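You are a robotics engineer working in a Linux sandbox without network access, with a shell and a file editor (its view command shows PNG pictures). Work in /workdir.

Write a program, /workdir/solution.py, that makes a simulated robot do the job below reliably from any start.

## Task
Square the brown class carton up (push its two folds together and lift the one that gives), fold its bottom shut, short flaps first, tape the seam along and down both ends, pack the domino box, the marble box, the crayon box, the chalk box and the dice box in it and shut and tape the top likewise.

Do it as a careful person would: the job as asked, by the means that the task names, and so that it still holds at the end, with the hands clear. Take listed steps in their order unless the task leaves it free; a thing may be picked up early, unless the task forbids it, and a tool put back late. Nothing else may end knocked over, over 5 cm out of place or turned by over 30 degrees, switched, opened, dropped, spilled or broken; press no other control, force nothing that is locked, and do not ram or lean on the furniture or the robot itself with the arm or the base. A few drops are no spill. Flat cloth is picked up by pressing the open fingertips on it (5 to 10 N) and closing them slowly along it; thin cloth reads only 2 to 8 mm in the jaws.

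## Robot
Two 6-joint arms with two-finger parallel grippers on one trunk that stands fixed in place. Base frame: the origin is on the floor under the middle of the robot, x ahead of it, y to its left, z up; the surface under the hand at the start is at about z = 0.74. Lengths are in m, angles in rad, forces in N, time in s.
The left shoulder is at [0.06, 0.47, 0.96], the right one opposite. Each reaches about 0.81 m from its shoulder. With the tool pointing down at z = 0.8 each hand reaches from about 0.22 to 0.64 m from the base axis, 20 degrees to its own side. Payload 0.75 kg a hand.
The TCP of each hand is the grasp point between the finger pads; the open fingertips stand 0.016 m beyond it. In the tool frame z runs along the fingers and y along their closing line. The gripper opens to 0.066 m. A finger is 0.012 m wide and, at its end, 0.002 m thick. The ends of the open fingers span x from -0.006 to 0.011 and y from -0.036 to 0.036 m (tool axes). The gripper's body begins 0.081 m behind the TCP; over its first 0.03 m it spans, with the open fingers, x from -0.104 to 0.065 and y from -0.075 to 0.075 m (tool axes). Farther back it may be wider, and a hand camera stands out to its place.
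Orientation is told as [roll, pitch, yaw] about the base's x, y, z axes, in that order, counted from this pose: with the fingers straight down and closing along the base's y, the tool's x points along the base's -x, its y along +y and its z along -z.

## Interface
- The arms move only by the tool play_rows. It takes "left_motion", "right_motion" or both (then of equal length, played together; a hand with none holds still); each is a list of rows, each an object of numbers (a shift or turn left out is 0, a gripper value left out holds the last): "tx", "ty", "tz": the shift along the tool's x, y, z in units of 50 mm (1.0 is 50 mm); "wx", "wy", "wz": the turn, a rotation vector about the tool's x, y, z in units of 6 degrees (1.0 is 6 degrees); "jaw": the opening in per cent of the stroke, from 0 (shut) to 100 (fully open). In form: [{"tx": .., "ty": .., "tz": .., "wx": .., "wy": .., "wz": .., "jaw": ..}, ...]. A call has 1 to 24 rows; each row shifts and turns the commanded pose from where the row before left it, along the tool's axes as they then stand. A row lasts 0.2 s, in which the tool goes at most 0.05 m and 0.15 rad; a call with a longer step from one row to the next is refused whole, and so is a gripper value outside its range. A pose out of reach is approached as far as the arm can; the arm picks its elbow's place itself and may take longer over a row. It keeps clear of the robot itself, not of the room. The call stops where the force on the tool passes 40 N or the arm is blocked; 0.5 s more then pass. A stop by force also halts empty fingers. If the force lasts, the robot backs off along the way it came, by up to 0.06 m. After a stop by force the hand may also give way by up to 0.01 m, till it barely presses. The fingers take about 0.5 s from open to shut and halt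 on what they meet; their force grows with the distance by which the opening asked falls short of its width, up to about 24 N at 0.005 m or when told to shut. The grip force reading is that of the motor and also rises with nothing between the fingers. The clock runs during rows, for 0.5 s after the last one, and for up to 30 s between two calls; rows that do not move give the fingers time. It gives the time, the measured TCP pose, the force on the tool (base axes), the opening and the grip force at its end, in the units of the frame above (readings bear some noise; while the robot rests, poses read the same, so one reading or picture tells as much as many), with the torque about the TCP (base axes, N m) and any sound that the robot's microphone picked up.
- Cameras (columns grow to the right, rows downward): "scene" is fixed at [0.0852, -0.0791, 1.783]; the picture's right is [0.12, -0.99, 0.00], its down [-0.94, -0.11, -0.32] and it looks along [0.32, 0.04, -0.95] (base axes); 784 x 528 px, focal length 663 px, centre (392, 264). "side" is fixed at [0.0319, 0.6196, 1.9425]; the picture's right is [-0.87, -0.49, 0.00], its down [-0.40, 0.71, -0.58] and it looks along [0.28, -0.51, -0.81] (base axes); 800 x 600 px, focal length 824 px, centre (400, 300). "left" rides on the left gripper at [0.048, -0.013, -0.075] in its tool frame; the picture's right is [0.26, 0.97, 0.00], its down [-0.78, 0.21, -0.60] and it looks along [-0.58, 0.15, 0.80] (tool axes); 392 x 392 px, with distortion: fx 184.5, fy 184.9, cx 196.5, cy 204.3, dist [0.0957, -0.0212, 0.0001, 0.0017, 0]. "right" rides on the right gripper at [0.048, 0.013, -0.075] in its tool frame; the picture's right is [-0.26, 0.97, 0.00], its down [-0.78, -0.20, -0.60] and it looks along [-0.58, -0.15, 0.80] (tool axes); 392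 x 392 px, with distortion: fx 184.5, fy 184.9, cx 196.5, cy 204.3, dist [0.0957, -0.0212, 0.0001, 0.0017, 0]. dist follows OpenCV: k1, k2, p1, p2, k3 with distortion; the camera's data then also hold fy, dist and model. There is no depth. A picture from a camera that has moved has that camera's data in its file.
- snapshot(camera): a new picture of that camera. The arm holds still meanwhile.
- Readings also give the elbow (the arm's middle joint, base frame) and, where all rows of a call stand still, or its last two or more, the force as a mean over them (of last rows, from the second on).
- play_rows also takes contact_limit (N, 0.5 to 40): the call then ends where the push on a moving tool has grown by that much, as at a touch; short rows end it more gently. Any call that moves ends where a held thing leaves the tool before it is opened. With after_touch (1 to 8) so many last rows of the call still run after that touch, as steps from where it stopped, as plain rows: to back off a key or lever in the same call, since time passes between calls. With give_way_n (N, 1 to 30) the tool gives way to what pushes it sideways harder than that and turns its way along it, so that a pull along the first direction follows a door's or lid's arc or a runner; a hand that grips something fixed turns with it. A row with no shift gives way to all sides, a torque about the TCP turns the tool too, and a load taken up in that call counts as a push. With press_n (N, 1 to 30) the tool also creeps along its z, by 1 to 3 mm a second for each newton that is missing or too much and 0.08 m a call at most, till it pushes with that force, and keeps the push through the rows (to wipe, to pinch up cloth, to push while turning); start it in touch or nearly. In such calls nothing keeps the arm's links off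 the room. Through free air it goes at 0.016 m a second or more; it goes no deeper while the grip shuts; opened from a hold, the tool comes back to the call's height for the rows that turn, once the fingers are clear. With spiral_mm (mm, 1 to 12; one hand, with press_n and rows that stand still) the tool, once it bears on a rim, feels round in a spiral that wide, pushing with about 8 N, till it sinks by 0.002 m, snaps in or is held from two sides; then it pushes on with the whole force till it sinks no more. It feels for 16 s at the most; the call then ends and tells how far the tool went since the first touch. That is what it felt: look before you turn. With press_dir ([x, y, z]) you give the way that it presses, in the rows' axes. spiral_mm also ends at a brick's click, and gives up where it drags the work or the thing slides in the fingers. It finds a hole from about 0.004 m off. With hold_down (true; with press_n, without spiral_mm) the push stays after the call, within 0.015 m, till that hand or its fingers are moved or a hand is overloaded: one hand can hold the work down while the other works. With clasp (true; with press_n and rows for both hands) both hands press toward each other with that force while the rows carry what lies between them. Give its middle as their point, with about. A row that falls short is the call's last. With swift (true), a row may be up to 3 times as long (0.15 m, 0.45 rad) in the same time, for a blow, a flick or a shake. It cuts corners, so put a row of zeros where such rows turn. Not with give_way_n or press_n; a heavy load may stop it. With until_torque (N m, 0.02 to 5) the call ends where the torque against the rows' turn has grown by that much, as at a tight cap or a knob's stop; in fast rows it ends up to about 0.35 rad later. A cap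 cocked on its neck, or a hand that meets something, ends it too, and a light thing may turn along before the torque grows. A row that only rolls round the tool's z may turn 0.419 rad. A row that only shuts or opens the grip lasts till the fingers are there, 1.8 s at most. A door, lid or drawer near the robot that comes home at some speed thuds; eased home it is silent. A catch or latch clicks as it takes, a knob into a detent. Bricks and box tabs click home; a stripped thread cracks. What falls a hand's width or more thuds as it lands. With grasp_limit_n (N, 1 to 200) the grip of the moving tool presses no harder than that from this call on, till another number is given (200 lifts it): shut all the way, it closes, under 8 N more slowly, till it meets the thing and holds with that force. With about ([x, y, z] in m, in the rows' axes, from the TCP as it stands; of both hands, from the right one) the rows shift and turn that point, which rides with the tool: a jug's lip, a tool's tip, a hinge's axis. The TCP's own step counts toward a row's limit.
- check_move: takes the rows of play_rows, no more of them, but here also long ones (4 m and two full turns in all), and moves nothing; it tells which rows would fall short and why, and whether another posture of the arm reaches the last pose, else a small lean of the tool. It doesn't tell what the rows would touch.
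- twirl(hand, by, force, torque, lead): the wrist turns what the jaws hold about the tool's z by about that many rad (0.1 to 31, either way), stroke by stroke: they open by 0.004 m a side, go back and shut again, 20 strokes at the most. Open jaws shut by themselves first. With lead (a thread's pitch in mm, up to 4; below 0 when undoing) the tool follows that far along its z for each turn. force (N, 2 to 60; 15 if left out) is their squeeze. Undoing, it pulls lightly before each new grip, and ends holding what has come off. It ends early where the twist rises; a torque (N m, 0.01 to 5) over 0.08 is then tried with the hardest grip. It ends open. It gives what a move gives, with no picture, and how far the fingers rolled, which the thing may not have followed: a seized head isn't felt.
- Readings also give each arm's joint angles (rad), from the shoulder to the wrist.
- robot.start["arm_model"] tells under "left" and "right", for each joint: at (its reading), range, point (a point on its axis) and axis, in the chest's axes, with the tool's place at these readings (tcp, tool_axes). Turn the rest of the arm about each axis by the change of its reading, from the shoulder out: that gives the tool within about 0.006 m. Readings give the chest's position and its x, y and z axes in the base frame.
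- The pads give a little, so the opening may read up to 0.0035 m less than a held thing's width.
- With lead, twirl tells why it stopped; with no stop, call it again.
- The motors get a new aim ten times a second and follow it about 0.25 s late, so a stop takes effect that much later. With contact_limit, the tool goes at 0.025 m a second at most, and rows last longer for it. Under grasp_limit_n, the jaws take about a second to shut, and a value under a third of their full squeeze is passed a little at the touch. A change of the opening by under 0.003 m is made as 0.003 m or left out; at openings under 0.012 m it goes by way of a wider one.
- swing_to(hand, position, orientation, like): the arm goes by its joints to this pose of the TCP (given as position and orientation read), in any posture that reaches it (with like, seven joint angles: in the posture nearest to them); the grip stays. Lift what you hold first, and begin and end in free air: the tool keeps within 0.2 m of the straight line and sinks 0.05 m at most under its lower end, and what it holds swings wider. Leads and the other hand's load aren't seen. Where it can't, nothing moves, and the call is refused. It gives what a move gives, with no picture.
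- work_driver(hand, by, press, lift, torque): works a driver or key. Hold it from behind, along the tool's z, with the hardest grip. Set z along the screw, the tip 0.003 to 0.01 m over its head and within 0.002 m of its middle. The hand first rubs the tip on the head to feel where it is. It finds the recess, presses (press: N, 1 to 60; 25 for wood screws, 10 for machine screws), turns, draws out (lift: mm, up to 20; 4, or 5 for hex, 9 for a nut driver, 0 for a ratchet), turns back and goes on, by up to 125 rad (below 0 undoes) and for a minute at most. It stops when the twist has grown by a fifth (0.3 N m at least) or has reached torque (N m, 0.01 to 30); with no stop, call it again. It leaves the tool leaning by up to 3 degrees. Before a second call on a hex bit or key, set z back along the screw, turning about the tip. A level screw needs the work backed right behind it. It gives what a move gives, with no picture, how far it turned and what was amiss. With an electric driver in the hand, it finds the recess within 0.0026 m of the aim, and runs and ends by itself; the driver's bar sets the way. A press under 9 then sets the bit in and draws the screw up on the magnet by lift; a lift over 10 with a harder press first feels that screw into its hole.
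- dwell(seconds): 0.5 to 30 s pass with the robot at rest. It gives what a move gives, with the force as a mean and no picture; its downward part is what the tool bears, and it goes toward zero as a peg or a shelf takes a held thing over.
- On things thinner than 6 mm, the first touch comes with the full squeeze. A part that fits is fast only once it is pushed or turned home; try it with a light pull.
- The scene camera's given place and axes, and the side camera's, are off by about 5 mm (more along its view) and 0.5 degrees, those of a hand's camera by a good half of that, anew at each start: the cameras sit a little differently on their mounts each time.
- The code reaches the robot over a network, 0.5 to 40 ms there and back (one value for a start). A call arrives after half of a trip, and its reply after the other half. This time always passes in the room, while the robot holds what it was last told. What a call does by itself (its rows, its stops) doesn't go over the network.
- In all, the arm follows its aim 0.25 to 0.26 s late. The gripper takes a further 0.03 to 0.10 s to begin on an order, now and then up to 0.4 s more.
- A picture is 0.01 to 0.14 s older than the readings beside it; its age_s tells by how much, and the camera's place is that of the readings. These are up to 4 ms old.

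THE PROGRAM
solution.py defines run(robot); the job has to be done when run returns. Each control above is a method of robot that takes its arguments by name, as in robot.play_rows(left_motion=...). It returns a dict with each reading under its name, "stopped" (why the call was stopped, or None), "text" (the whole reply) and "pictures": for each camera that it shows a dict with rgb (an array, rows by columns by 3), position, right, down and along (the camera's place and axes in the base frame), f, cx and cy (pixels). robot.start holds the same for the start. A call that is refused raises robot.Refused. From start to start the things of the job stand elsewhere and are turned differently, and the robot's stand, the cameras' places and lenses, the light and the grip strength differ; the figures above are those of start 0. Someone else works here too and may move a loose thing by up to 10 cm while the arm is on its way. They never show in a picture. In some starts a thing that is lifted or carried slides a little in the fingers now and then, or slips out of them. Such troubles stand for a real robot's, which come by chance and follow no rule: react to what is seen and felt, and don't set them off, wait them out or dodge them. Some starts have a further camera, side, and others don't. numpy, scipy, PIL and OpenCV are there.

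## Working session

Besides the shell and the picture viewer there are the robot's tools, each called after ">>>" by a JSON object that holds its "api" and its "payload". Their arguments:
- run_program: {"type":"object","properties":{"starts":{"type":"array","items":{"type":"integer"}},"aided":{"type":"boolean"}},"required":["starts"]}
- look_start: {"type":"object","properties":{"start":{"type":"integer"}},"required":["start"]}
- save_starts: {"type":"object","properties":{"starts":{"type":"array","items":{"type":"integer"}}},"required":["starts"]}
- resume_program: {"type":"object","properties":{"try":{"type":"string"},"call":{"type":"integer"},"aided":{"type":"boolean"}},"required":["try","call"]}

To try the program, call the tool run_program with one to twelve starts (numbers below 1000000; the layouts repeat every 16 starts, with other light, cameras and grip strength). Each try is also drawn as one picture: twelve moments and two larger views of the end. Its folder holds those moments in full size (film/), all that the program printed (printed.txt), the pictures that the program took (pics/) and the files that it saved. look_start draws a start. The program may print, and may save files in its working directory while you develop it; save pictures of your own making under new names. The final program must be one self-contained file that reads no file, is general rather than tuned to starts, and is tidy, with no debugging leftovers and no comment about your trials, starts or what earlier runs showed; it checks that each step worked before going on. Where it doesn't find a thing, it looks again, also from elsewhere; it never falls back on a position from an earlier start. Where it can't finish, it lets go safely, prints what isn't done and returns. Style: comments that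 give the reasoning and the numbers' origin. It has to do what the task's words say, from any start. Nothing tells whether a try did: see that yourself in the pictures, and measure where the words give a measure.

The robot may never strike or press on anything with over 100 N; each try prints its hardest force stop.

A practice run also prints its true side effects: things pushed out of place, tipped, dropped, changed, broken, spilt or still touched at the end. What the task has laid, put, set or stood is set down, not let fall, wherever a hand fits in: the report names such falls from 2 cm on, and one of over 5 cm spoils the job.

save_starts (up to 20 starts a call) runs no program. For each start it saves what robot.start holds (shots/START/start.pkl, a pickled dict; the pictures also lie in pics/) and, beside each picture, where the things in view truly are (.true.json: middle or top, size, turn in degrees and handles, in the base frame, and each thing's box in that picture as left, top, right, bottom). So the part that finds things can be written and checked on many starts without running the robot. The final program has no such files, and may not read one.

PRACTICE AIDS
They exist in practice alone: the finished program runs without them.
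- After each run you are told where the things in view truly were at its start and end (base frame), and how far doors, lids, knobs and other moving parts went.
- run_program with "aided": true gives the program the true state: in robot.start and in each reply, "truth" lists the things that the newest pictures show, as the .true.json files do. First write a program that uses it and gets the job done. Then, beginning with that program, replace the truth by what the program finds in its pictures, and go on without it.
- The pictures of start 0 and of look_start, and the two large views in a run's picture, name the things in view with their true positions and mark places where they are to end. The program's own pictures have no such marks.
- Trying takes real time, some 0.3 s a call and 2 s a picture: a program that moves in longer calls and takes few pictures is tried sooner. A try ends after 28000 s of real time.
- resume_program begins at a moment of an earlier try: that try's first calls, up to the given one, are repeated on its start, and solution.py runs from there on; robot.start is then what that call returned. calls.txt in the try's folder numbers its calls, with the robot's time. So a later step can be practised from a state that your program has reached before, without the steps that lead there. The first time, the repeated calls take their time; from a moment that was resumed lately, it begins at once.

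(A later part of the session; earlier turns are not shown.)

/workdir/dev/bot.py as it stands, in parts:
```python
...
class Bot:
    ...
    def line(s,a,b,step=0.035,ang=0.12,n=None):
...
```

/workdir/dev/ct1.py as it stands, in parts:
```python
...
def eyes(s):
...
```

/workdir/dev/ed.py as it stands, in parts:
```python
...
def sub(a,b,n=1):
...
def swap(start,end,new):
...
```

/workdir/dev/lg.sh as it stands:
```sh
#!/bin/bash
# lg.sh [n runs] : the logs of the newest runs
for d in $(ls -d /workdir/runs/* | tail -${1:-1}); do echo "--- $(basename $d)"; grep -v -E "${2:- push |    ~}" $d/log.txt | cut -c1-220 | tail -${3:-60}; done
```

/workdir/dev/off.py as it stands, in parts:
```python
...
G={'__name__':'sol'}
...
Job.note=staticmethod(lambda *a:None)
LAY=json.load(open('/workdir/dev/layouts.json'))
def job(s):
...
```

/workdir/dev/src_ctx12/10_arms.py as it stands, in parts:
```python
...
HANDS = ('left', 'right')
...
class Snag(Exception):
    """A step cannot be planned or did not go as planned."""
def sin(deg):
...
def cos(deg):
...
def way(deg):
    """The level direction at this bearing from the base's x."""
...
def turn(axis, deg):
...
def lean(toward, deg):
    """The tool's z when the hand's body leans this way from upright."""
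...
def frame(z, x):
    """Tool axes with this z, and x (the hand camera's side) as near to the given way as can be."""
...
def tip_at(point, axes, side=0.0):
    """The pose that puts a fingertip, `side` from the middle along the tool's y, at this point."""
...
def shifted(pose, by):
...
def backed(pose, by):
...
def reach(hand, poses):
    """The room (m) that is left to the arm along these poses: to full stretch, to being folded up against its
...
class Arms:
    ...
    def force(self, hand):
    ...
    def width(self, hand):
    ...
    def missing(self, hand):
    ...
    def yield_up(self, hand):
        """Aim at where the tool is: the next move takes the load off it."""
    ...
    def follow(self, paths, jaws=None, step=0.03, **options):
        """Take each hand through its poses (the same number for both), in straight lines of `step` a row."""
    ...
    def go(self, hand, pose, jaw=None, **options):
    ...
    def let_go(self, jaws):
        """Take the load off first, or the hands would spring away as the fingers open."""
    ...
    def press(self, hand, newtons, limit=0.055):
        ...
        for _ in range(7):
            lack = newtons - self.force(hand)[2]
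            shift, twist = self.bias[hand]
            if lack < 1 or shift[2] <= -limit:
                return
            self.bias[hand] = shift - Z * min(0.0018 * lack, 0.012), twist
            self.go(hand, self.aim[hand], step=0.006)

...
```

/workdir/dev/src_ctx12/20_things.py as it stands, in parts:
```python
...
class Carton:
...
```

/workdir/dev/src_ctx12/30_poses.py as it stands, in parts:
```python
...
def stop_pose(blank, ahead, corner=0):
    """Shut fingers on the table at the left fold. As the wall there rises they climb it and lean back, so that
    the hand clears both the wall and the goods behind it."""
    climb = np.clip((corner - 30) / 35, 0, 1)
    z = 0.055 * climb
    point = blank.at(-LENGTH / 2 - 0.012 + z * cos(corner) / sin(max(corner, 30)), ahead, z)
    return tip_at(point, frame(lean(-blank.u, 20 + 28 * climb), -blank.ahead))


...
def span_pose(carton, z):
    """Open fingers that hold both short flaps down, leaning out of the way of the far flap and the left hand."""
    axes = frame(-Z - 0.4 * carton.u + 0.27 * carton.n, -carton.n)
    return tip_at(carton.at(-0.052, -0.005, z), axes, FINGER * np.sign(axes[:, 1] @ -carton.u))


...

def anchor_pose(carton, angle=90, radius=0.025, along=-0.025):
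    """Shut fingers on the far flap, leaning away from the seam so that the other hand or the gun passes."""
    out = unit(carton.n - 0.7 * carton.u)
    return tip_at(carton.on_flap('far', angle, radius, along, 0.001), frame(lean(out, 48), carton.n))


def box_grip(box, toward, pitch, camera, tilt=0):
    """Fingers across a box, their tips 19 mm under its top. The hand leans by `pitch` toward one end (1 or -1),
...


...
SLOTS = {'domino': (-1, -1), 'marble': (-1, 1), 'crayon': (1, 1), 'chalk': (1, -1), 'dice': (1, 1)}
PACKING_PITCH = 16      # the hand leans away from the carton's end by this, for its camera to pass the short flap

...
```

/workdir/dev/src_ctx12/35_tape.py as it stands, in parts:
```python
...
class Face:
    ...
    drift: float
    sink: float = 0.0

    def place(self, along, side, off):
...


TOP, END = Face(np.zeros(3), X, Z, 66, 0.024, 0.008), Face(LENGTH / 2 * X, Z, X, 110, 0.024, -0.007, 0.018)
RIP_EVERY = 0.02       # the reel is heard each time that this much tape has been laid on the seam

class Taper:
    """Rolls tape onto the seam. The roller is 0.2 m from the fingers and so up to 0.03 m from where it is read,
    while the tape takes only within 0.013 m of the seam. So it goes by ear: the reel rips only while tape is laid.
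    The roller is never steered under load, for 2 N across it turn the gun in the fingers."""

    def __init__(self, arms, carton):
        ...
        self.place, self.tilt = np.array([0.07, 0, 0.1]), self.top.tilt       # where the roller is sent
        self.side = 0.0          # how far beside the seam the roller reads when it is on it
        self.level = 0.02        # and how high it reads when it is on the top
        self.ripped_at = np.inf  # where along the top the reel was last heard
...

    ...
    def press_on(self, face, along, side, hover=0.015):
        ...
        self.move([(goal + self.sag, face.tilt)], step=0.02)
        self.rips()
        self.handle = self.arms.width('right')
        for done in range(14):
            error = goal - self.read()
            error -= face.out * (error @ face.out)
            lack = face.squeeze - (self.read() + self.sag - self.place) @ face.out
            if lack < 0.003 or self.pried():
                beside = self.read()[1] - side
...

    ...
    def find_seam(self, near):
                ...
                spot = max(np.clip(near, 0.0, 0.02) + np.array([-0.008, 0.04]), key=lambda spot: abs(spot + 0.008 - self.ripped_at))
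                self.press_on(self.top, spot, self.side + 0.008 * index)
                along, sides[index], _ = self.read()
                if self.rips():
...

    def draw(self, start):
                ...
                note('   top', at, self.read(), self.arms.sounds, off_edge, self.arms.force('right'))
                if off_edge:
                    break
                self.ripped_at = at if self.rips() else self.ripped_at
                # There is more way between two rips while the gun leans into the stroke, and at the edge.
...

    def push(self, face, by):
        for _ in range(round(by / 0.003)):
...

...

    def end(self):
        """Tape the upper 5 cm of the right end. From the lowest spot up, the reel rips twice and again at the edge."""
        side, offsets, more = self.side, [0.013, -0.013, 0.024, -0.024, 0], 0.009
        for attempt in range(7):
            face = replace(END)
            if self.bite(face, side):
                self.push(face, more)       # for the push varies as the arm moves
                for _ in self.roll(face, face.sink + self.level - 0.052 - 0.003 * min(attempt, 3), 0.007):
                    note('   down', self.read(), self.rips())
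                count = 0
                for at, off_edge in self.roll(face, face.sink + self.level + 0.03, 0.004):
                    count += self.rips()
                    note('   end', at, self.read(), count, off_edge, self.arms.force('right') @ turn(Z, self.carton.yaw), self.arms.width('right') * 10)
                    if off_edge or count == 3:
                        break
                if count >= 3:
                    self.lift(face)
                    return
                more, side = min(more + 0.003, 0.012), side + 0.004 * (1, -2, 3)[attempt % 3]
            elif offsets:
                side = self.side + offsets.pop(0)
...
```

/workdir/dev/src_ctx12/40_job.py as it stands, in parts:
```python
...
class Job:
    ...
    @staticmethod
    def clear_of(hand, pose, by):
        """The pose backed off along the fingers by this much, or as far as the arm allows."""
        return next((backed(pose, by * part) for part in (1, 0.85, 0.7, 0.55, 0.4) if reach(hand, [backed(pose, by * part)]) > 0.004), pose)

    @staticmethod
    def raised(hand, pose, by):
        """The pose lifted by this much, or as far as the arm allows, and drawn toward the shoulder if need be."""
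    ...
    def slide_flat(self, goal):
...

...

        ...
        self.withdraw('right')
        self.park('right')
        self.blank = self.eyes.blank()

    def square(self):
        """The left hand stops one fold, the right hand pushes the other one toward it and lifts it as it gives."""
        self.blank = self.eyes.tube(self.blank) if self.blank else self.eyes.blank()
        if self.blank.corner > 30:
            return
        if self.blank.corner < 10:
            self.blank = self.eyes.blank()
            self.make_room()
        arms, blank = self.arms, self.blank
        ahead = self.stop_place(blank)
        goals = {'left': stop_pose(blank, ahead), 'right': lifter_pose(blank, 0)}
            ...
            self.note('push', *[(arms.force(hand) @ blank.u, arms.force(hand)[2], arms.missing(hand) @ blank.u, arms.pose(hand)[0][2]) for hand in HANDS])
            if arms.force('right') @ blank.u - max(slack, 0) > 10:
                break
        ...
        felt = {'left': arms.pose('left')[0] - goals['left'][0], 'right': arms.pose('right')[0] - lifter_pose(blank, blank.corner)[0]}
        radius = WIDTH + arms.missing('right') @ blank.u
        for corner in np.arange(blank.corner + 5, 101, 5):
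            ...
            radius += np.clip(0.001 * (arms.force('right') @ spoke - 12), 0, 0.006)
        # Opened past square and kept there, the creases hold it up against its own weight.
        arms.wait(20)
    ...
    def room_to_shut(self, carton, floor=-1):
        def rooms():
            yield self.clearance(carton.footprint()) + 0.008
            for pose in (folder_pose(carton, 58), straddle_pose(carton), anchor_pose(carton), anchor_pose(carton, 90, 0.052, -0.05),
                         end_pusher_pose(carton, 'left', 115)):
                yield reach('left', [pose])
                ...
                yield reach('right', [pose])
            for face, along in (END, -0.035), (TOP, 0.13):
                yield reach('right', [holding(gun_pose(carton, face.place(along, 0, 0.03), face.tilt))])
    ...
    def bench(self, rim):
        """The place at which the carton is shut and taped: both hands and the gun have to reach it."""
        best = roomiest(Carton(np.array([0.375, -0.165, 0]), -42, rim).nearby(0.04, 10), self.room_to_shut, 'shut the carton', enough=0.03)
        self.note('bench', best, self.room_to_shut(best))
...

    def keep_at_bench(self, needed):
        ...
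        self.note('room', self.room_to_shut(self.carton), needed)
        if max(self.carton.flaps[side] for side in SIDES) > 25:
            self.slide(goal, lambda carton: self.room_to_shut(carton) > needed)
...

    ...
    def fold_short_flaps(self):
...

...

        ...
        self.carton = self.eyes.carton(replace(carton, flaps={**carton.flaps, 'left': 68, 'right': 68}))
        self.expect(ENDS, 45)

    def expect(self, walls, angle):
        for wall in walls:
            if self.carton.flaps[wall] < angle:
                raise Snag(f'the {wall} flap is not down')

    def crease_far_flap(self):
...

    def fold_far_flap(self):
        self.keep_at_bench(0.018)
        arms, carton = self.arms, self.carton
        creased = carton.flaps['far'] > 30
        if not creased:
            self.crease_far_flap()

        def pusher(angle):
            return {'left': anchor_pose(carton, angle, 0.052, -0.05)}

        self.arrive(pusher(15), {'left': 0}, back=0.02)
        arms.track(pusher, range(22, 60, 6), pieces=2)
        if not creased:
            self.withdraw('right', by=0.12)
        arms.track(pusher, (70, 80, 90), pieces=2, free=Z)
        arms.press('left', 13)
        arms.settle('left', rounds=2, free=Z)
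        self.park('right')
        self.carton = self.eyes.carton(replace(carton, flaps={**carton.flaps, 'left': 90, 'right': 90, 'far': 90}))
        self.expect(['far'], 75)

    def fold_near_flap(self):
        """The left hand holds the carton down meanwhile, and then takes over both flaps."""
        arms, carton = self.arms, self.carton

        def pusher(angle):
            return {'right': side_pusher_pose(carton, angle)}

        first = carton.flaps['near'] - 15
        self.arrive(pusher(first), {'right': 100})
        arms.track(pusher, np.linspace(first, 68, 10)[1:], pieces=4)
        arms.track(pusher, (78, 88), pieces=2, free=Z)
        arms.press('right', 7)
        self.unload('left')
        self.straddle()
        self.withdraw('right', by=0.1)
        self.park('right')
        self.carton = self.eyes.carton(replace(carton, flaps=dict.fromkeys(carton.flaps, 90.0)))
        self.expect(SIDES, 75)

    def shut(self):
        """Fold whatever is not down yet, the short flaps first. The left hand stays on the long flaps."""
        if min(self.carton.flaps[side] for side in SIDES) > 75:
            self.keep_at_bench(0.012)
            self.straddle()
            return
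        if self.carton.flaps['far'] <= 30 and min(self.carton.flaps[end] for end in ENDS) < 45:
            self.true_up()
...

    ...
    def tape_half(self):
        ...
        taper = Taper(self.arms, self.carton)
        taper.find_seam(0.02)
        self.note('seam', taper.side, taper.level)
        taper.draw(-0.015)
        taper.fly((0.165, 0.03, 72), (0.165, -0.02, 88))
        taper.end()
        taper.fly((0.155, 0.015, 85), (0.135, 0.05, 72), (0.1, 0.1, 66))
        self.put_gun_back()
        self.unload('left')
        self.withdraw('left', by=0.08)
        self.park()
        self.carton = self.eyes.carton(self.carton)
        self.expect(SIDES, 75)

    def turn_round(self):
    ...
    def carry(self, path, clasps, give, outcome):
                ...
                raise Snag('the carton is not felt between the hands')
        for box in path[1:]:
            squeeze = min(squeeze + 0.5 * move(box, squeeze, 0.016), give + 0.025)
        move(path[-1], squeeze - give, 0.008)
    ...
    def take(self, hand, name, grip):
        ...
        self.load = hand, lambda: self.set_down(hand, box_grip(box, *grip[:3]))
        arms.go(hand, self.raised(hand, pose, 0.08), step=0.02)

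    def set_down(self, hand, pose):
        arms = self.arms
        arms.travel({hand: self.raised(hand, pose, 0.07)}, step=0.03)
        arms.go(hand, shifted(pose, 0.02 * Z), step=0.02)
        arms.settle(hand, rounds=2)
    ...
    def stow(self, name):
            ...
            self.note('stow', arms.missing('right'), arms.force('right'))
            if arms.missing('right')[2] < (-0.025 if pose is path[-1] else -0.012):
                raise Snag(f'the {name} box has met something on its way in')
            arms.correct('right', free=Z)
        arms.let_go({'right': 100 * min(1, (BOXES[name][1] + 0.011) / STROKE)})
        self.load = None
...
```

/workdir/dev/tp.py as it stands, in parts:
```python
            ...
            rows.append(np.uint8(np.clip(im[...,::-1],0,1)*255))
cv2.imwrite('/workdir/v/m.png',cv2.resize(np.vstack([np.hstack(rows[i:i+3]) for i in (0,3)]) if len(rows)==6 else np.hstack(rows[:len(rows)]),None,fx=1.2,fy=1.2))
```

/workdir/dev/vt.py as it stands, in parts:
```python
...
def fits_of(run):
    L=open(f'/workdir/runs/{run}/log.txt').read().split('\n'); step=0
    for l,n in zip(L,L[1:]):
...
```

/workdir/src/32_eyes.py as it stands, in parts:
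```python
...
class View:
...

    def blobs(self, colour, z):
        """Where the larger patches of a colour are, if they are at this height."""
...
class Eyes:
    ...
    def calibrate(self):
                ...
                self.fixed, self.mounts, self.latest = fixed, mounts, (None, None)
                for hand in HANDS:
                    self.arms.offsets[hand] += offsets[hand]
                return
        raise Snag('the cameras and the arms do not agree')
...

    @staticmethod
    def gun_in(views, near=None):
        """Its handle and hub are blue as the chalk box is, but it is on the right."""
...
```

```bash
cd /workdir; cat > dev/bn.py <<'E'
import sys; sys.path.insert(0,'/workdir/dev')
from off import *
G['END'].tilt=135
def parts(c):
    L=[reach('left',[p]) for p in (folder_pose(c,58),straddle_pose(c),anchor_pose(c),anchor_pose(c,90,0.052,-0.05),end_pusher_pose(c,'left',115))]
    R=[reach('right',[p]) for p in (end_pusher_pose(c,'right',-15),span_pose(c,0.06))]
    T=[reach('right',[holding(gun_pose(c,f.place(a,0,o),t))]) for f,a,o,t in ((END,-0.005,0.03,135),(END,-0.06,0.03,135),(TOP,0.13,0.03,66),(TOP,0.15,0.05,90),(TOP,0.15,0.03,110))]
    return np.round(np.array(L+R+T)*1000).astype(int)
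for rim in (RIM_ON_FLAPS,RIM_ON_BOTTOM):
  print(rim)
  for yaw in (-42,-46,-50,-54):
    for x,y in ((0.365,-0.165),(0.38,-0.165),(0.38,-0.15),(0.395,-0.16)):
        print(yaw,x,y,parts(Carton(np.array([x,y,0]),yaw,rim)))
E
python3 dev/bn.py
```

```text
0.9269999999999999
-42 0.365 -0.165 [107  79  51  70  67  77 167  30  44 119  81  58]
-42 0.38 -0.165 [104  77  41  62  62  65 156  16  30 118  71  46]
-42 0.38 -0.15 [119  70  52  73  76  59 148  17  32 120  68  45]
-42 0.395 -0.16 [106  73  35  56  62  50 143   2  16 118  59  33]
-46 0.365 -0.165 [119  64  38  61  73  86 171  53  68 125  92  75]
-46 0.38 -0.165 [118  62  29  52  68  74 160  39  54 123  82  63]
-46 0.38 -0.15 [126  56  39  63  75  68 152  41  56 126  79  63]
-46 0.395 -0.16 [119  59  22  46  68  60 147  26  40 123  71  51]
-50 0.365 -0.165 [127  50  25  50  73  96 166  77  93 133 103  92]
-50 0.38 -0.165 [123  49  15  41  73  84 164  63  78 130  93  80]
-50 0.38 -0.15 [123  43  26  52  66  78 156  65  81 133  90  80]
-50 0.395 -0.16 [117  46   9  35  72  70 151  50  65 129  82  68]
-54 0.365 -0.165 [112  39  11  38  64 106 159 101 117 141 113 109]
-54 0.38 -0.165 [107  38   1  29  66  93 163  87 103 138 103  97]
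-54 0.38 -0.15 [107  32  12  40  58  88 160  90 107 137 100  97]
-54 0.395 -0.16 [101  37  -6  22  66  79 154  74  90 135  92  86]
0.846
-42 0.365 -0.165 [ 79  51  61  82  64 108 136  50  57  68 135 101]
-42 0.38 -0.165 [ 78  48  52  72  63  95 141  35  42  66 124  88]
-42 0.38 -0.15 [ 86  43  63  84  55  89 141  37  44  69 121  88]
-42 0.395 -0.16 [ 79  44  45  67  60  80 146  21  28  66 111  75]
-46 0.365 -0.165 [ 87  35  49  72  51 118 128  74  81  75 128 120]
-46 0.38 -0.165 [ 85  32  39  62  51 105 133  59  66  73 131 107]
-46 0.38 -0.15 [ 92  27  50  74  42  99 133  62  69  76 128 106]
-46 0.395 -0.16 [ 86  28  32  56  48  90 138  45  52  72 124  93]
-50 0.365 -0.165 [ 93  19  35  61  39 128 121  98 106  85 121 138]
-50 0.38 -0.165 [ 91  17  25  51  39 115 125  84  91  82 123 125]
-50 0.38 -0.15 [ 98  11  36  62  31 109 125  87  94  85 120 125]
-50 0.395 -0.16 [ 92  14  19  45  38 100 130  70  78  80 124 112]
-54 0.365 -0.165 [ 98   5  21  49  29 139 113 123 123  96 114 155]
-54 0.38 -0.165 [ 96   3  11  39  30 126 118 109 115  92 115 144]
-54 0.38 -0.15 [103  -3  22  50  22 120 117 113 117  96 113 144]
-54 0.395 -0.16 [ 96   1   4  33  29 111 122  96 104  90 117 131]
```

```bash
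cd /workdir; grep -h -E "^[0-9]+ seam" runs/096*/log.txt | tr '\n' ';'; python3 - <<'E'
import sys; sys.path.insert(0,'/workdir/dev')
from ed import *
# ---- taping
sub("Face(np.zeros(3), X, Z, 66, 0.024, 0.008), Face(LENGTH / 2 * X, Z, X, 110, 0.024, -0.007, 0.018)",
    "Face(np.zeros(3), X, Z, 66, 0.024, 0.008), Face(LENGTH / 2 * X, Z, X, 135, 0.021, -0.005)")
sub("""Under that load the arm gives way across the seam by the drift, and the gun rocks so that the roller sinks.\"\"\"""",
    """Under that load the arm gives way across the seam by the drift.\"\"\"""")
sub("    sink: float = 0.0\n","")
sub("""The roller is 0.2 m from the fingers and so up to 0.03 m from where it is read,
    while""","""The roller is 0.2 m from the fingers and so up to 0.02 m from where it is read,
    while""")
sub("self.side = 0.0          # how far","self.side = 0.008        # how far")
sub("self.level = 0.02        # and how high","self.level = 0.005       # and how high")
sub("""        self.rips()
        self.handle = self.arms.width('right')
        for done in range(14):
            error = goal - self.read()
""","""        self.handle = self.arms.width('right')
        for done in range(14):
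            if (self.read() - face.place(along, side, 0)) @ face.out < -0.016:
                break       # it has missed the face, or the gun has turned in the fingers
            error = goal - self.read()
""")
sub("""                self.press_on(self.top, spot, self.side + 0.008 * index)
""","""                self.rips()
                self.press_on(self.top, spot, self.side + 0.008 * index)
""")
sub("""                if off_edge:
                    break
                self.ripped_at""","""                if off_edge and at < LENGTH / 2 - 0.02:
                    raise Snag('the gun has turned in the fingers')
                if off_edge:
                    break
                self.ripped_at""")
swap("    def push(self, face, by):",None,'''    def end(self):
        """Tape the right end in one stroke downward, in which the reel has to rip three times. Under the load the gun
        rocks, so that the roller is some 8 mm lower than it reads."""
        for aside, start, harder in (0, -0.005, 0), (0.003, 0, 0.004), (-0.011, -0.003, 0.004), (0.012, -0.003, 0.004), (-0.004, 0.003, 0.008):
            face = replace(END, squeeze=END.squeeze + harder)
            self.fly((0.17, 0.05, 95))       # so far from the carton that the tape is cut
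            note('   away', self.arms.sounds)
            self.rips()
            self.press_true(face, start, self.side + aside, 0.025)
            count = self.rips()
            note('   bite', face.squeeze, face.drift, self.read(), count, self.arms.force('right') @ turn(Z, self.carton.yaw), self.arms.width('right') * 10)
            for at, _ in self.roll(face, self.level - DEEP, 0.007):
                count += self.rips()
                note('   end', at, self.read(), count, self.arms.force('right') @ turn(Z, self.carton.yaw), self.arms.width('right') * 10)
            self.lift(face)
            self.fly((0.17, 0, 120))
            if count >= 3:
                return
        raise Snag('the tape does not take on the end')
''')
sub("RIP_EVERY = 0.02 ","DEEP = 0.072\nRIP_EVERY = 0.02 ")
sub("""        taper.find_seam(0.02)
        self.note('seam', taper.side, taper.level)
        taper.draw(-0.015)
        taper.fly((0.165, 0.03, 72), (0.165, -0.02, 88))
        taper.end()
        taper.fly((0.155, 0.015, 85), (0.135, 0.05, 72), (0.1, 0.1, 66))
        self.put_gun_back()
        self.unload('left')
        self.withdraw('left', by=0.08)
        self.park()
        self.carton = self.eyes.carton(self.carton)
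        self.expect(SIDES, 75)
""","""        taper.draw(-0.02)
        self.note('seam', taper.side, taper.level)
        taper.end()
        taper.fly((0.16, 0.05, 90), (0.1, 0.1, 66))
        self.put_gun_back()
        self.unload('left')
        self.withdraw('left', by=0.08)
        self.park()
        self.carton = self.eyes.carton(self.carton)
        if not self.seam_taped()[6:].all():
            raise Snag('the tape has a gap')
        self.carton.flaps = dict.fromkeys(self.carton.flaps, 90.0)
        poses = (end_viewing_pose(self.carton, skew) for skew in (0, -15, -30, -45))
        self.arms.travel({'right': roomiest(poses, lambda pose, floor: reach('right', [pose]), 'look at the end')})
        taped = self.eyes.view('right').taped(self.carton, END, (-0.013, -0.029, -0.045))
        self.park('right')
        if not taped.all():
            raise Snag('the tape does not reach down the end')

    def seam_taped(self):
        \"\"\"Whether each twelfth of the seam, from left to right, has tape on it.\"\"\"
        return self.eyes.view().taped(self.carton, TOP, (np.arange(12) - 5.5) * LENGTH / 12)
""")
sub("    def blobs(self, colour, z):",'''    def taped(self, carton, face, places):
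        """Whether tape shows at these places along a face's seam. Its saturation is 0.25 above that of the card beside it."""
        def saturation(sides):
            points = np.array([[carton.at(*face.place(along, side, -ROLLER_RADIUS)) for side in sides] for along in places])
            return np.median(cv2.remap(self.saturation, np.float32(self.pixels(points)), None, cv2.INTER_LINEAR), axis=1)
        note('taped', saturation(np.linspace(-0.012, 0.012, 7)), saturation((-0.05, -0.04, 0.04, 0.05)))
        return saturation(np.linspace(-0.012, 0.012, 7)) > np.median(saturation((-0.05, -0.04, 0.04, 0.05))) + 0.1

    def blobs(self, colour, z):''')
sub("def box_grip(",'''def end_viewing_pose(carton, skew):
    """Upright beyond the right end, with the camera, which looks in between the fingers, on the outside."""
    return carton.at(LENGTH / 2 + 0.08, z=0.07), frame(-Z, way(carton.yaw + skew))


def box_grip(''')
# ---- shutting
sub("def anchor_pose(carton, angle=90, radius=0.025, along=-0.025):","def anchor_pose(carton, angle):")
sub("carton.on_flap('far', angle, radius, along, 0.001)","carton.on_flap('far', angle, 0.056, -0.05, 0.001)")
sub("leaning away from the seam so that the other hand or the gun passes","leaning away from the seam so that the other hand passes")
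sub("""straddle_pose(carton), anchor_pose(carton), anchor_pose(carton, 90, 0.052, -0.05),
                         end_pusher_pose(carton, 'left', 115)):""","""straddle_pose(carton), anchor_pose(carton, 90), end_pusher_pose(carton, 'left', 115)):""")
sub("for face, along in (END, -0.035), (TOP, 0.13):","for face, along in (END, 0), (TOP, 0.13):")
sub("Carton(np.array([0.375, -0.165, 0]), -42, rim)","Carton(np.array([0.37, -0.165, 0]), -47, rim)")
sub("frame(-Z - 0.4 * carton.u + 0.27 * carton.n, -carton.n)\n    return tip_at(carton.at(-0.052, -0.005, z)","frame(-Z - 0.4 * carton.u + 0.18 * carton.n, -carton.n)\n    return tip_at(carton.at(-0.052, -0.012, z)")
swap("    def fold_far_flap(self):","    def shut(self):",'''    def fold_far_flap(self):
        """Until they are taped, the long flaps are noted at the angles to which they would spring back."""
        self.keep_at_bench(0.018)
        arms, carton = self.arms, self.carton
        creased = carton.flaps['far'] > 20
        if not creased:
            self.crease_far_flap()
            carton.flaps = {**carton.flaps, 'left': 88, 'right': 88, 'far': 35}

        def pusher(angle):
            return {'left': anchor_pose(carton, angle)}

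        self.arrive(pusher(15), {'left': 0}, back=0.02)
        arms.track(pusher, range(22, 72, 6), pieces=3)
        if not creased:
            arms.yield_up('right')
            arms.shift('right', 0.12 * Z, step=0.02)
        arms.track(pusher, (80, 90), pieces=2, free=Z)
        arms.press('left', 13)
        arms.settle('left', rounds=2, free=Z)
        self.park('right')
        self.see_held({'far': 90})

    def see_held(self, flaps):
        """See where the carton has got to while the left hand holds these flaps down."""
        seen = self.eyes.carton(replace(self.carton, flaps={**self.carton.flaps, **flaps}))
        moved, self.carton = np.linalg.norm(seen.corners() - self.carton.corners(), axis=1).max(), replace(seen, flaps=self.carton.flaps)
        if moved > 0.04 or self.arms.missing('left')[2] > 0.015:
            raise Snag('the carton has slid from under the left hand')

    def fold_near_flap(self):
        """The left hand holds the carton down meanwhile, and then takes over both flaps."""
        arms, carton = self.arms, self.carton

        def pusher(angle):
            return {'right': side_pusher_pose(carton, angle)}

        first = min(carton.flaps['near'], 20) - 15
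        self.arrive(pusher(first), {'right': 100})
        arms.track(pusher, np.linspace(first, 68, 10)[1:], pieces=4)
        carton.flaps = {**carton.flaps, 'near': 45}
        arms.track(pusher, (78, 88), pieces=2, free=Z)
        arms.press('right', 7)
        self.unload('left')
        self.straddle()
        self.withdraw('right', by=0.1)
        self.park('right')
        self.see_held(dict.fromkeys(SIDES, 90))

''')
sub("""        if min(self.carton.flaps[side] for side in SIDES) > 75:
            self.keep_at_bench(0.012)""","""        if min(self.carton.flaps[side] for side in SIDES) > 20 and self.seam_taped().sum() > 2:
            self.carton.flaps = dict.fromkeys(self.carton.flaps, 90.0)
            self.keep_at_bench(0.012)""")
sub("if self.carton.flaps['far'] <= 30 and","if self.carton.flaps['far'] <= 20 and")
sub("if max(self.carton.flaps[side] for side in SIDES) > 25:","if max(self.carton.flaps[side] for side in SIDES) > 20:")
sub("""        self.expect(ENDS, 45)

    def expect(self, walls, angle):
        for wall in walls:
            if self.carton.flaps[wall] < angle:
                raise Snag(f'the {wall} flap is not down')
""","""        if min(self.carton.flaps[end] for end in ENDS) < 45:
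            raise Snag('a short flap has not stayed down')
""")
sub("""            lack = newtons - self.force(hand)[2]
            shift, twist = self.bias[hand]
""","""            lack = newtons - self.force(hand)[2]
            shift, twist = self.bias[hand]
            if self.missing(hand)[2] > 0.015:
                raise Snag(f'there is nothing under the {hand} hand to press on')
""")
# ---- moving clear
swap("    def clear_of(hand, pose, by):","    @staticmethod\n    def raised",'''    def clear_of(hand, pose, by):
        """The pose backed off along the fingers by this much, or as far as the arm allows; or else straight above it."""
        choice = [backed(pose, by * part) for part in (1, 0.85, 0.7, 0.55)] + [shifted(backed(pose, by * part), by * 0.6 * Z) for part in (0.5, 0.25, 0)]
        return roomiest(choice, lambda pose, floor: reach(hand, [pose]), f'draw the {hand} hand back', 0.004, -0.03)

''')
sub("        for hand in HANDS:\n            arms.yield_up(hand)\n            if np","        for hand in reversed(HANDS):       # the right hand pushes, the left one holds\n            arms.yield_up(hand)\n            if np")
sub("""        for box in path[1:]:
            squeeze = min""","""        for count, box in enumerate(path[1:]):
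            if count == len(path) // 2:
                self.carton = outcome       # should the rest fail, the search for it sets out from the nearer end
            squeeze = min""")
# ---- squaring
sub("frame(lean(-blank.u, 20 + 28 * climb), -blank.ahead)","frame(lean(-blank.u, max(20, corner - 52)), -blank.ahead)")
sub("""    climb = np.clip((corner - 30) / 35, 0, 1)
    z = 0.055 * climb
""","""    z = 0.055 * np.clip((corner - 30) / 35, 0, 1)
""")
sub("""As the wall there rises they climb it and lean back, so that
    the hand""","""As the wall there rises they climb it and then lean back, so
    that the hand""")
sub("""        self.park('right')
        self.blank = self.eyes.blank()

    def square""","""        self.park('right')
        self.blank = replace(goal, corner=blank.corner)
        self.see_blank()

    def see_blank(self):
        self.blank = self.blank and self.eyes.tube(self.blank)
        if not self.blank or self.blank.corner < 10:
            self.blank = self.eyes.blank()

    def square""")
swap("        self.blank = self.eyes.tube(self.blank) if self.blank else self.eyes.blank()","        ahead = self.stop_place(blank)",'''        self.see_blank()
        if self.blank.corner > 32:
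            return
        self.make_room()
        arms, blank = self.arms, replace(self.blank, corner=max(0, self.blank.corner - 10))      # the fingers must not pass over the fold
''')
sub("- max(slack, 0) > 10:","- max(slack, 0) > 12:")
swap("        radius = WIDTH + arms.missing('right') @ blank.u","        # Opened past square",'''        push = -arms.missing('right') @ blank.u
        radius = WIDTH - push
        for corner in np.arange(blank.corner + 5, 101, 5):
            spoke = blank.u * cos(corner) + Z * sin(corner)
            poses = {'right': lifter_pose(blank, corner, radius)}
            if corner > 30:
                poses['left'] = stop_pose(blank, ahead, corner)
            arms.follow({hand: [shifted(pose, felt[hand])] for hand, pose in poses.items()}, step=0.01)
            if corner < 25 and arms.missing('right') @ spoke > -0.003:
                raise Snag('the fingers have slipped off the fold')
            if corner > 75 and arms.missing('left')[2] > 0.035:
                raise Snag('the left hand does not get up the wall')
            for hand in poses:
                arms.correct(hand, free=spoke if hand == 'right' else None, gain=0.6, limit=0.055)
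            # Once the fold is up, half the push does; the whole of it would keep the soft left arm down on the table.
            eased = WIDTH - max(0.013, push * np.interp(corner, (15, 30), (1, 0.5)))
            radius = max(eased, radius + np.clip(0.001 * (arms.force('right') @ spoke - 12), 0, 0.006)) if corner > 15 else radius
''')
sub("and lifts it as it gives.","and lifts it as it gives.")
# ---- packing
sub("        arms.go(hand, self.raised(hand, pose, 0.08), step=0.02)\n\n    def set_down","        arms.go(hand, self.raised(hand, pose, ALOFT), step=0.02)\n\n    def set_down")
sub("self.raised(hand, pose, 0.07)}, step=0.03)\n        arms.go(hand, shifted(pose, 0.02 * Z), step=0.02)","self.raised(hand, pose, ALOFT + 0.06 * (hand == 'right'))}, step=0.03)\n        arms.go(hand, shifted(pose, 0.02 * Z), step=0.025)")
sub("PACKING_PITCH = 16 ","ALOFT = 0.15            # a box that is carried so high passes over the others even when it swings and the arm sags\nPACKING_PITCH = 16 ")
swap("            if arms.missing('right')[2] < (-0.025 if pose is path[-1] else -0.012):","        arms.let_go({'right': 100 * min(1, (BOXES",'''            # Friction keeps a sinking arm about 12 mm above its aim, until the bias has made up for that.
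            if arms.missing('right')[2] < -0.022:
                raise Snag(f'the {name} box has met something on its way in')
            arms.correct('right', free=Z if arms.force('right')[2] > 4 else None)
''')
E
python3 dev/build.py 098_start0 13
```

```text
362 seam 0.012 -0.005;527 seam 0.012 -0.004;316 seam 0.021 -0.002;337 seam 0.016 0.003;588 seam 0.016 0.005;755 seam 0.004 0.003;331 seam 0.019 -0.000;498 seam 0.012 0.002;703 seam 0.005 0.001;resume 098_start0 call 1054
```

```bash
cd /workdir; sed -i 's/self.side = 0.008        # how far/self.side = 0.011        # how far/' src/35_tape.py; python3 dev/build.py 098_start0 13
```

```text
resume 098_start0 call 1054
```

>>> {"api": "resume_program", "payload": {"try": "098_start0", "call": 1054, "aided": true}}

```text
start 0: the program ran to its end; ended at 2248 s after 310 calls; force stops 0; side effects: none; picture: runs/099_start0/film.png
truly, at the start (base frame, m): brown class carton middle [0.387, -0.092, 0.742], turned -76.0 degrees; domino box middle [0.543, 0.148, 0.767], turned 0.0 degrees; brown class carton inside top [0.344, -0.103, 0.828], turned -76.0 degrees; marble box middle [0.41, 0.13, 0.768], turned -7.0 degrees; crayon box middle [0.422, 0.299, 0.763], turned -5.0 degrees; chalk box middle [0.549, 0.248, 0.762], turned 2.0 degrees; dice box middle [0.419, 0.213, 0.765], turned -1.0 degrees; brown class carton left bottom flap middle [0.292, -0.079, 0.749], turned to 0.0 degrees (shut 90.0, open 0.0); brown class carton front bottom flap middle [0.296, -0.114, 0.742], turned to 0.0 degrees (shut 90.0, open 0.0); brown class carton left wall middle [0.379, -0.058, 0.749], turned to 2.0 degrees (shut 90.0, open 0.0); goods board middle [0.485, 0.211, 0.744], turned -93.0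 degrees; brown class carton back bottom flap middle [0.337, -0.279, 0.752], turned to 0.0 degrees (shut 90.0, open 0.0); brown class carton back wall middle [0.428, -0.257, 0.752], turned to 178.0 degrees (shut 90.0, open 0.0); brown class carton left top flap middle [0.466, -0.036, 0.749], turned to 0.0 degrees (shut 90.0, open 0.0); brown class carton front top flap middle [0.479, -0.07, 0.742], turned to 0.0 degrees (shut 90.0, open 0.0); brown class carton back top flap middle [0.519, -0.234, 0.752], turned to 0.0 degrees (shut 90.0, open 0.0)
truly, at the end (base frame, m): brown class carton middle [0.421, -0.099, 0.792], turned -45.0 degrees; domino box middle [0.4, -0.204, 0.765], turned 133.0 degrees; marble box middle [0.374, -0.255, 0.766], turned -47.0 degrees; crayon box middle [0.291, -0.152, 0.761], turned -45.0 degrees; chalk box middle [0.347, -0.088, 0.76], turned -44.0 degrees; dice box middle [0.295, -0.154, 0.791], turned -46.0 degrees; blue tape gun middle [0.46, -0.531, 0.769], turned 12.0 degrees
truly, parts that move: brown class carton left bottom flap turns from 90 (shut) to 0 (open) degrees: 0 at the start, 0 to 90 on the way, 89.7 at the end; brown class carton front bottom flap turns from 90 (shut) to 0 (open) degrees: 0 at the start, 0 to 90.3 on the way, 90 at the end; brown class carton left wall turns from 90 (shut) to 0 (open) degrees: 2 at the start, 2 to 92 on the way, 91.6 at the end; brown class carton back bottom flap turns from 90 (shut) to 0 (open) degrees: 0 at the start, 0 to 90.3 on the way, 90 at the end; brown class carton back wall turns from 90 (shut) to 0 (open) degrees: 178 at the start, 88 to 178 on the way, 88.4 at the end; brown class carton left top flap turns from 90 (shut) to 0 (open) degrees: 0 at the start,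 -0.6 to 107.8 on the way, 90 at the end; brown class carton front top flap turns from 90 (shut) to 0 (open) degrees: 0 at the start, -27.6 to 90.3 on the way, 90.2 at the end; brown class carton back top flap turns from 90 (shut) to 0 (open) degrees: 0 at the start, -28.6 to 90.3 on the way, 90.1 at the end
```

```bash
cd /workdir; dev/lg.sh 1 "    ~|carry|   top " 150 | cut -c1-170
```

```text
--- 099_start0
1054 #### step 13 shut the top and tape one half of it t=1753
1054 bench C(0.370,-0.165 y-47.0 c90 L0 R0 N0 F0) 0.030
1054 room 0.035 0.004
1069 == short in t=1772 C(0.368,-0.162 y-41.3 c88 L118 R107 N-8 Fnan) l miss [5 1 5] F [ 2 -2  2] w 0.0331 r miss [ 5 -2  4] F [-2  2  2] w 0.0333
1075 fit C(0.375,-0.165 y-41.9 c90 L69 R68 N-10 F-12) 0.784 0.012
1075 bench C(0.370,-0.165 y-47.0 c90 L0 R0 N0 F0) 0.030
1075 room 0.034 0.018
1092 == far in t=1842 C(0.372,-0.169 y-40.0 c88 L98 R90 N-8 F55) l miss [-1  2 -3] F [2 0 2] w 0.0030 r miss [ 1 -1  2] F [-2  3  2] w 0.0654
1113 fit C(0.378,-0.172 y-40.0 c90 L90 R90 N-9 F90) 0.810 0.008
1113       truth C(0.372,-0.170 y-39.8 c88 L90 R90 N-8 F90) err [ 6. -2.] -0.2
1137 fit C(0.386,-0.168 y-37.6 c90 L90 R90 N90 F90) 0.836 0.005
1137       truth C(0.380,-0.166 y-36.8 c88 L90 R90 N90 F90) err [ 5. -2.] -0.8
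1139 gun [ 0.372 -0.584 10.5  ] 0.800
1147 gun [ 0.374 -0.584 11.25 ] 0.874
1159   !! heard: rip
1160   !! heard: rip
1162   !! heard: rip
1164   !! heard: rip
1167   !! heard: rip
1169   !! heard: rip
1171   !! heard: rip
1173   !! heard: rip
1177 seam 0.011 -0.006
1178    away []
1183   !! heard: rip
1184    bite 0.021 -0.005 [ 0.128  0.011 -0.017] 1 [10.234  3.595 -3.9  ] 0.222
1185    end -0.019 [ 0.127  0.01  -0.019] 1 [ 8.387  2.551 -3.5  ] 0.222
1186    end -0.024 [ 0.126  0.011 -0.024] 1 [ 8.625  2.734 -3.7  ] 0.222
1187    end -0.026 [ 0.126  0.012 -0.026] 1 [ 7.511  0.739 -2.2  ] 0.222
1188    end -0.029 [ 0.126  0.013 -0.029] 1 [ 6.377  0.244 -2.4  ] 0.222
1189   !! heard: rip
1189    end -0.035 [ 0.127  0.014 -0.035] 2 [ 5.523  1.353 -3.1  ] 0.222
1190    end -0.043 [ 0.126  0.014 -0.043] 2 [ 5.28  0.03 -2.6 ] 0.222
1191   !! heard: snap, rip
1191    end -0.050 [ 0.127  0.014 -0.05 ] 3 [ 4.762 -0.117 -2.8  ] 0.222
1192    end -0.057 [ 0.126  0.013 -0.057] 3 [ 5.17   0.828 -2.1  ] 0.222
1193   !! heard: rip
1193    end -0.063 [ 0.125  0.014 -0.063] 4 [ 5.701 -0.025 -2.3  ] 0.222
1194    end -0.070 [ 0.125  0.014 -0.07 ] 4 [ 4.694  0.462 -3.1  ] 0.222
1195    end -0.077 [ 0.125  0.014 -0.077] 4 [ 5.146 -0.452 -2.8  ] 0.222
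1196   !! heard: rip
1196    end -0.085 [ 0.125  0.014 -0.085] 5 [ 4.056 -1.167 -1.5  ] 0.222
1199   !! heard: snap
1213 fit C(0.384,-0.167 y-37.6 c90 L88 R88 N45 F10) 0.963 0.023
1213 taped [0.377 0.387 0.389 0.382 0.686 0.672 0.658 0.656 0.634 0.61  0.595 0.585] [0.376 0.386 0.393 0.393 0.391 0.395 0.397 0.391 0.396 0.391 0.397 0.388]
1216 taped [0.744 0.737 0.726] [0.391 0.396 0.397]
1218 #### step 14 turn the carton round t=2032
1218 bench C(0.370,-0.165 y-47.0 c90 L0 R0 N0 F0) 0.030
1218 stroke 0.015 K([-1.  1.] p78 g20 c-1) K([ 1. -1.] p78 g0 c-1) C(0.370,-0.165 y19.2 c90 L90 R90 N90 F90)
1237 fit C(0.377,-0.167 y20.4 c90 L90 R90 N90 F90) 0.992 0.009
1237 stroke 0.016 K([1. 1.] p78 g20 c-1) K([-1. -1.] p78 g0 c-1) C(0.370,-0.165 y133.0 c90 L90 R90 N90 F90)
1256 fit C(0.381,-0.155 y123.1 c90 L90 R90 N90 F90) 0.988 0.006
1256 stroke 0.029 K([ 1. -1.] p62 g0 c-1) K([-1.  1.] p62 g0 c-1) C(0.370,-0.165 y133.0 c90 L90 R90 N90 F90)
1274 fit C(0.364,-0.160 y134.1 c90 L90 R90 N90 F90) 0.987 0.006
1274 #### step 15 tape the other half of the top t=2122
1274 taped [0.715 0.718 0.708 0.698 0.69  0.685 0.679 0.675 0.386 0.389 0.392 0.383] [0.376 0.391 0.396 0.393 0.396 0.401 0.392 0.393 0.399 0.393 0.393 0.386]
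1274 bench C(0.370,-0.165 y-47.0 c90 L0 R0 N0 F0) 0.030
1274 room 0.025 0.012
1284 gun [ 0.376 -0.575 11.625] 0.849
1289 gun [ 0.377 -0.576 12.   ] 0.870
1302   !! heard: rip
1305   !! heard: rip
1307   !! heard: rip
1309   !! heard: rip
1311   !! heard: rip
1313   !! heard: rip
1315   !! heard: rip
1318   !! heard: rip
1321 seam 0.011 -0.005
1322    away []
1327   !! heard: rip
1329    bite 0.021 -0.003 [ 0.13   0.014 -0.011] 1 [ 8.722  3.103 -4.4  ] 0.220
1330   !! heard: rip
1330    end -0.015 [ 0.128  0.015 -0.015] 2 [ 7.175  2.514 -3.3  ] 0.220
1331    end -0.018 [ 0.128  0.016 -0.018] 2 [ 6.774  0.952 -2.8  ] 0.220
1332    end -0.020 [ 0.128  0.016 -0.02 ] 2 [ 5.867  0.16  -2.5  ] 0.220
1333    end -0.027 [ 0.128  0.017 -0.027] 2 [ 4.099  0.204 -2.2  ] 0.220
1334    end -0.032 [ 0.127  0.018 -0.032] 2 [ 3.949  0.767 -3.1  ] 0.220
1335   !! heard: rip
1335    end -0.039 [ 0.127  0.018 -0.039] 3 [ 3.955  0.343 -2.3  ] 0.222
1336   !! heard: snap, rip
1336    end -0.045 [ 0.127  0.018 -0.045] 4 [ 4.74 -0.14 -2.1 ] 0.222
1337    end -0.052 [ 0.127  0.018 -0.052] 4 [ 4.455 -0.003 -2.7  ] 0.222
1338   !! heard: rip
1338    end -0.060 [ 0.126  0.018 -0.06 ] 5 [ 4.669 -0.07  -4.2  ] 0.222
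1339    end -0.066 [ 0.127  0.019 -0.066] 5 [ 4.732  0.426 -2.   ] 0.222
1340    end -0.073 [ 0.127  0.019 -0.073] 5 [ 2.961  0.611 -2.8  ] 0.222
1341    end -0.080 [ 0.126  0.019 -0.08 ] 5 [ 4.603 -0.425 -2.3  ] 0.222
1342   !! heard: rip
1344   !! heard: snap
1359 fit C(0.364,-0.160 y-46.0 c90 L90 R90 N90 F90) 0.989 0.009
1359 taped [0.72  0.718 0.714 0.698 0.693 0.686 0.678 0.666 0.66  0.65  0.639 0.617] [0.382 0.387 0.394 0.393 0.394 0.4   0.397 0.393 0.399 0.389 0.394 0.389]
1362 taped [0.726 0.718 0.719] [0.385 0.393 0.387]
1364 #### end 16
```

```bash
cd /workdir; cat > dev/tp2.py <<'E'
import sys; sys.path.insert(0,'/workdir/dev')
from vt import *
rows=[]
for run in sys.argv[1:]:
    d=load_state(run); F=list(fits_of(run)); L=open(f'/workdir/runs/{run}/log.txt').read().split('\n')
    for l in L:
        m=re.match(r'(\d+) taped \[([^\]]*)\]',l)
        if m and len(m.group(2).split())<8:
            call=int(m.group(1)); c=[f[1] for f in F if f[0]<=call][-1]
            v,k=view_of(run,call,d,'right')
            N,H=np.meshgrid(np.arange(-0.06,0.06,0.0005),np.arange(0.02,-0.11,-0.0005))
            P=c.at(LENGTH/2)+N[...,None]*c.n+H[...,None]*Z
            im=cv2.remap(v.rgb,np.float32(v.pixels(P)),None,cv2.INTER_LINEAR); im=np.uint8(np.clip(im[...,::-1]*1.3,0,1)*255).copy()
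            for z in range(0,101,20): cv2.line(im,(0,40+2*z),(25,40+2*z),(255,255,255))
            cv2.putText(im,run[9:]+' %d'%call,(30,12),0,0.4,(255,255,255))
            rows.append(im)
            if len(sys.argv)==2: rows.append(cv2.resize(cv2.imread(f'/workdir/runs/{run}/shots/{call:04d}_right.jpg'),(240,260)))
while len(rows)%min(len(rows),6): rows.append(rows[0]*0)
cv2.imwrite('/workdir/v/m.png',np.vstack([np.hstack(rows[i:i+6]) for i in range(0,len(rows),6)]))
E
python3 dev/tp2.py 099_start0; awk '$1>=1177 && $1<=1185' runs/099_start0/log.txt | cut -c1-150
```

```text
1177     ~ r t=1963.2 at [ 0.46  -0.208  1.059] miss [ 0 -1 19] rot [ 0 -3  0] bias [0 0 0] F [ 1  0 -6] w 0.0219 q [ 0.6 -0.1  1.9 -0.1  0.5 -0.4]
1177 seam 0.011 -0.006
1178     ~ r t=1965.3 at [ 0.573 -0.285  1.086] miss [ 0 -1  8] rot [ 0 -1  0] bias [0 0 0] F [-4 -1 -6] w 0.0219 q [ 0.1  0.3  1.3  0.6  1.1 -0.9]
1178    away []
1179     ~ r t=1968.1 at [ 0.65  -0.336  0.959] miss [ 0 -4 13] rot [ 0 -1 -1] bias [0 0 0] F [-6  0 -5] w 0.0219 q [-0.1  1.   0.6  1.   1.6 -0.7]
1180     ~ r t=1969.0 at [ 0.648 -0.331  0.955] miss [-2 -5  7] rot [ 0  0 -1] bias [0 0 0] F [-2  0 -3] w 0.0219 q [-0.1  1.   0.6  1.   1.6 -0.7]
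1181     ~ r t=1969.8 at [ 0.646 -0.332  0.95 ] miss [-1 -5  9] rot [ 0 -1 -1] bias [0 0 0] F [ 2  1 -4] w 0.0219 q [-0.1  1.   0.6  1.   1.6 -0.7]
1182     ~ r t=1970.7 at [ 0.637 -0.33   0.932] miss [-3  2 26] rot [ 0 -1 -1] bias [0 0 0] F [ 9 -2 -5] w 0.0219 q [-0.1  1.   0.8  1.   1.5 -0.7]
1183   !! heard: rip
1183     ~ r t=1971.6 at [ 0.632 -0.33   0.943] miss [-7 13 26] rot [ 0 -1  0] bias [0 0 0] F [ 9 -3 -5] w 0.0220 q [-0.1  0.9  0.8  1.   1.5 -0.8]
1184     ~ r t=1972.3 at [ 0.627 -0.33   0.945] miss [-9 18 24] rot [1 0 1] bias [0 0 0] F [10 -3 -4] w 0.0222 q [-0.1  0.9  0.9  1.   1.5 -0.8]
1184    bite 0.021 -0.005 [ 0.128  0.011 -0.017] 1 [10.234  3.595 -3.9  ] 0.222
1185     ~ r t=1973.1 at [ 0.626 -0.33   0.944] miss [-8 18 18] rot [0 0 1] bias [0 0 0] F [ 8 -3 -4] w 0.0222 q [-0.1  0.9  0.9  1.   1.5 -0.8]
1185    end -0.019 [ 0.127  0.01  -0.019] 1 [ 8.387  2.551 -3.5  ] 0.222
```

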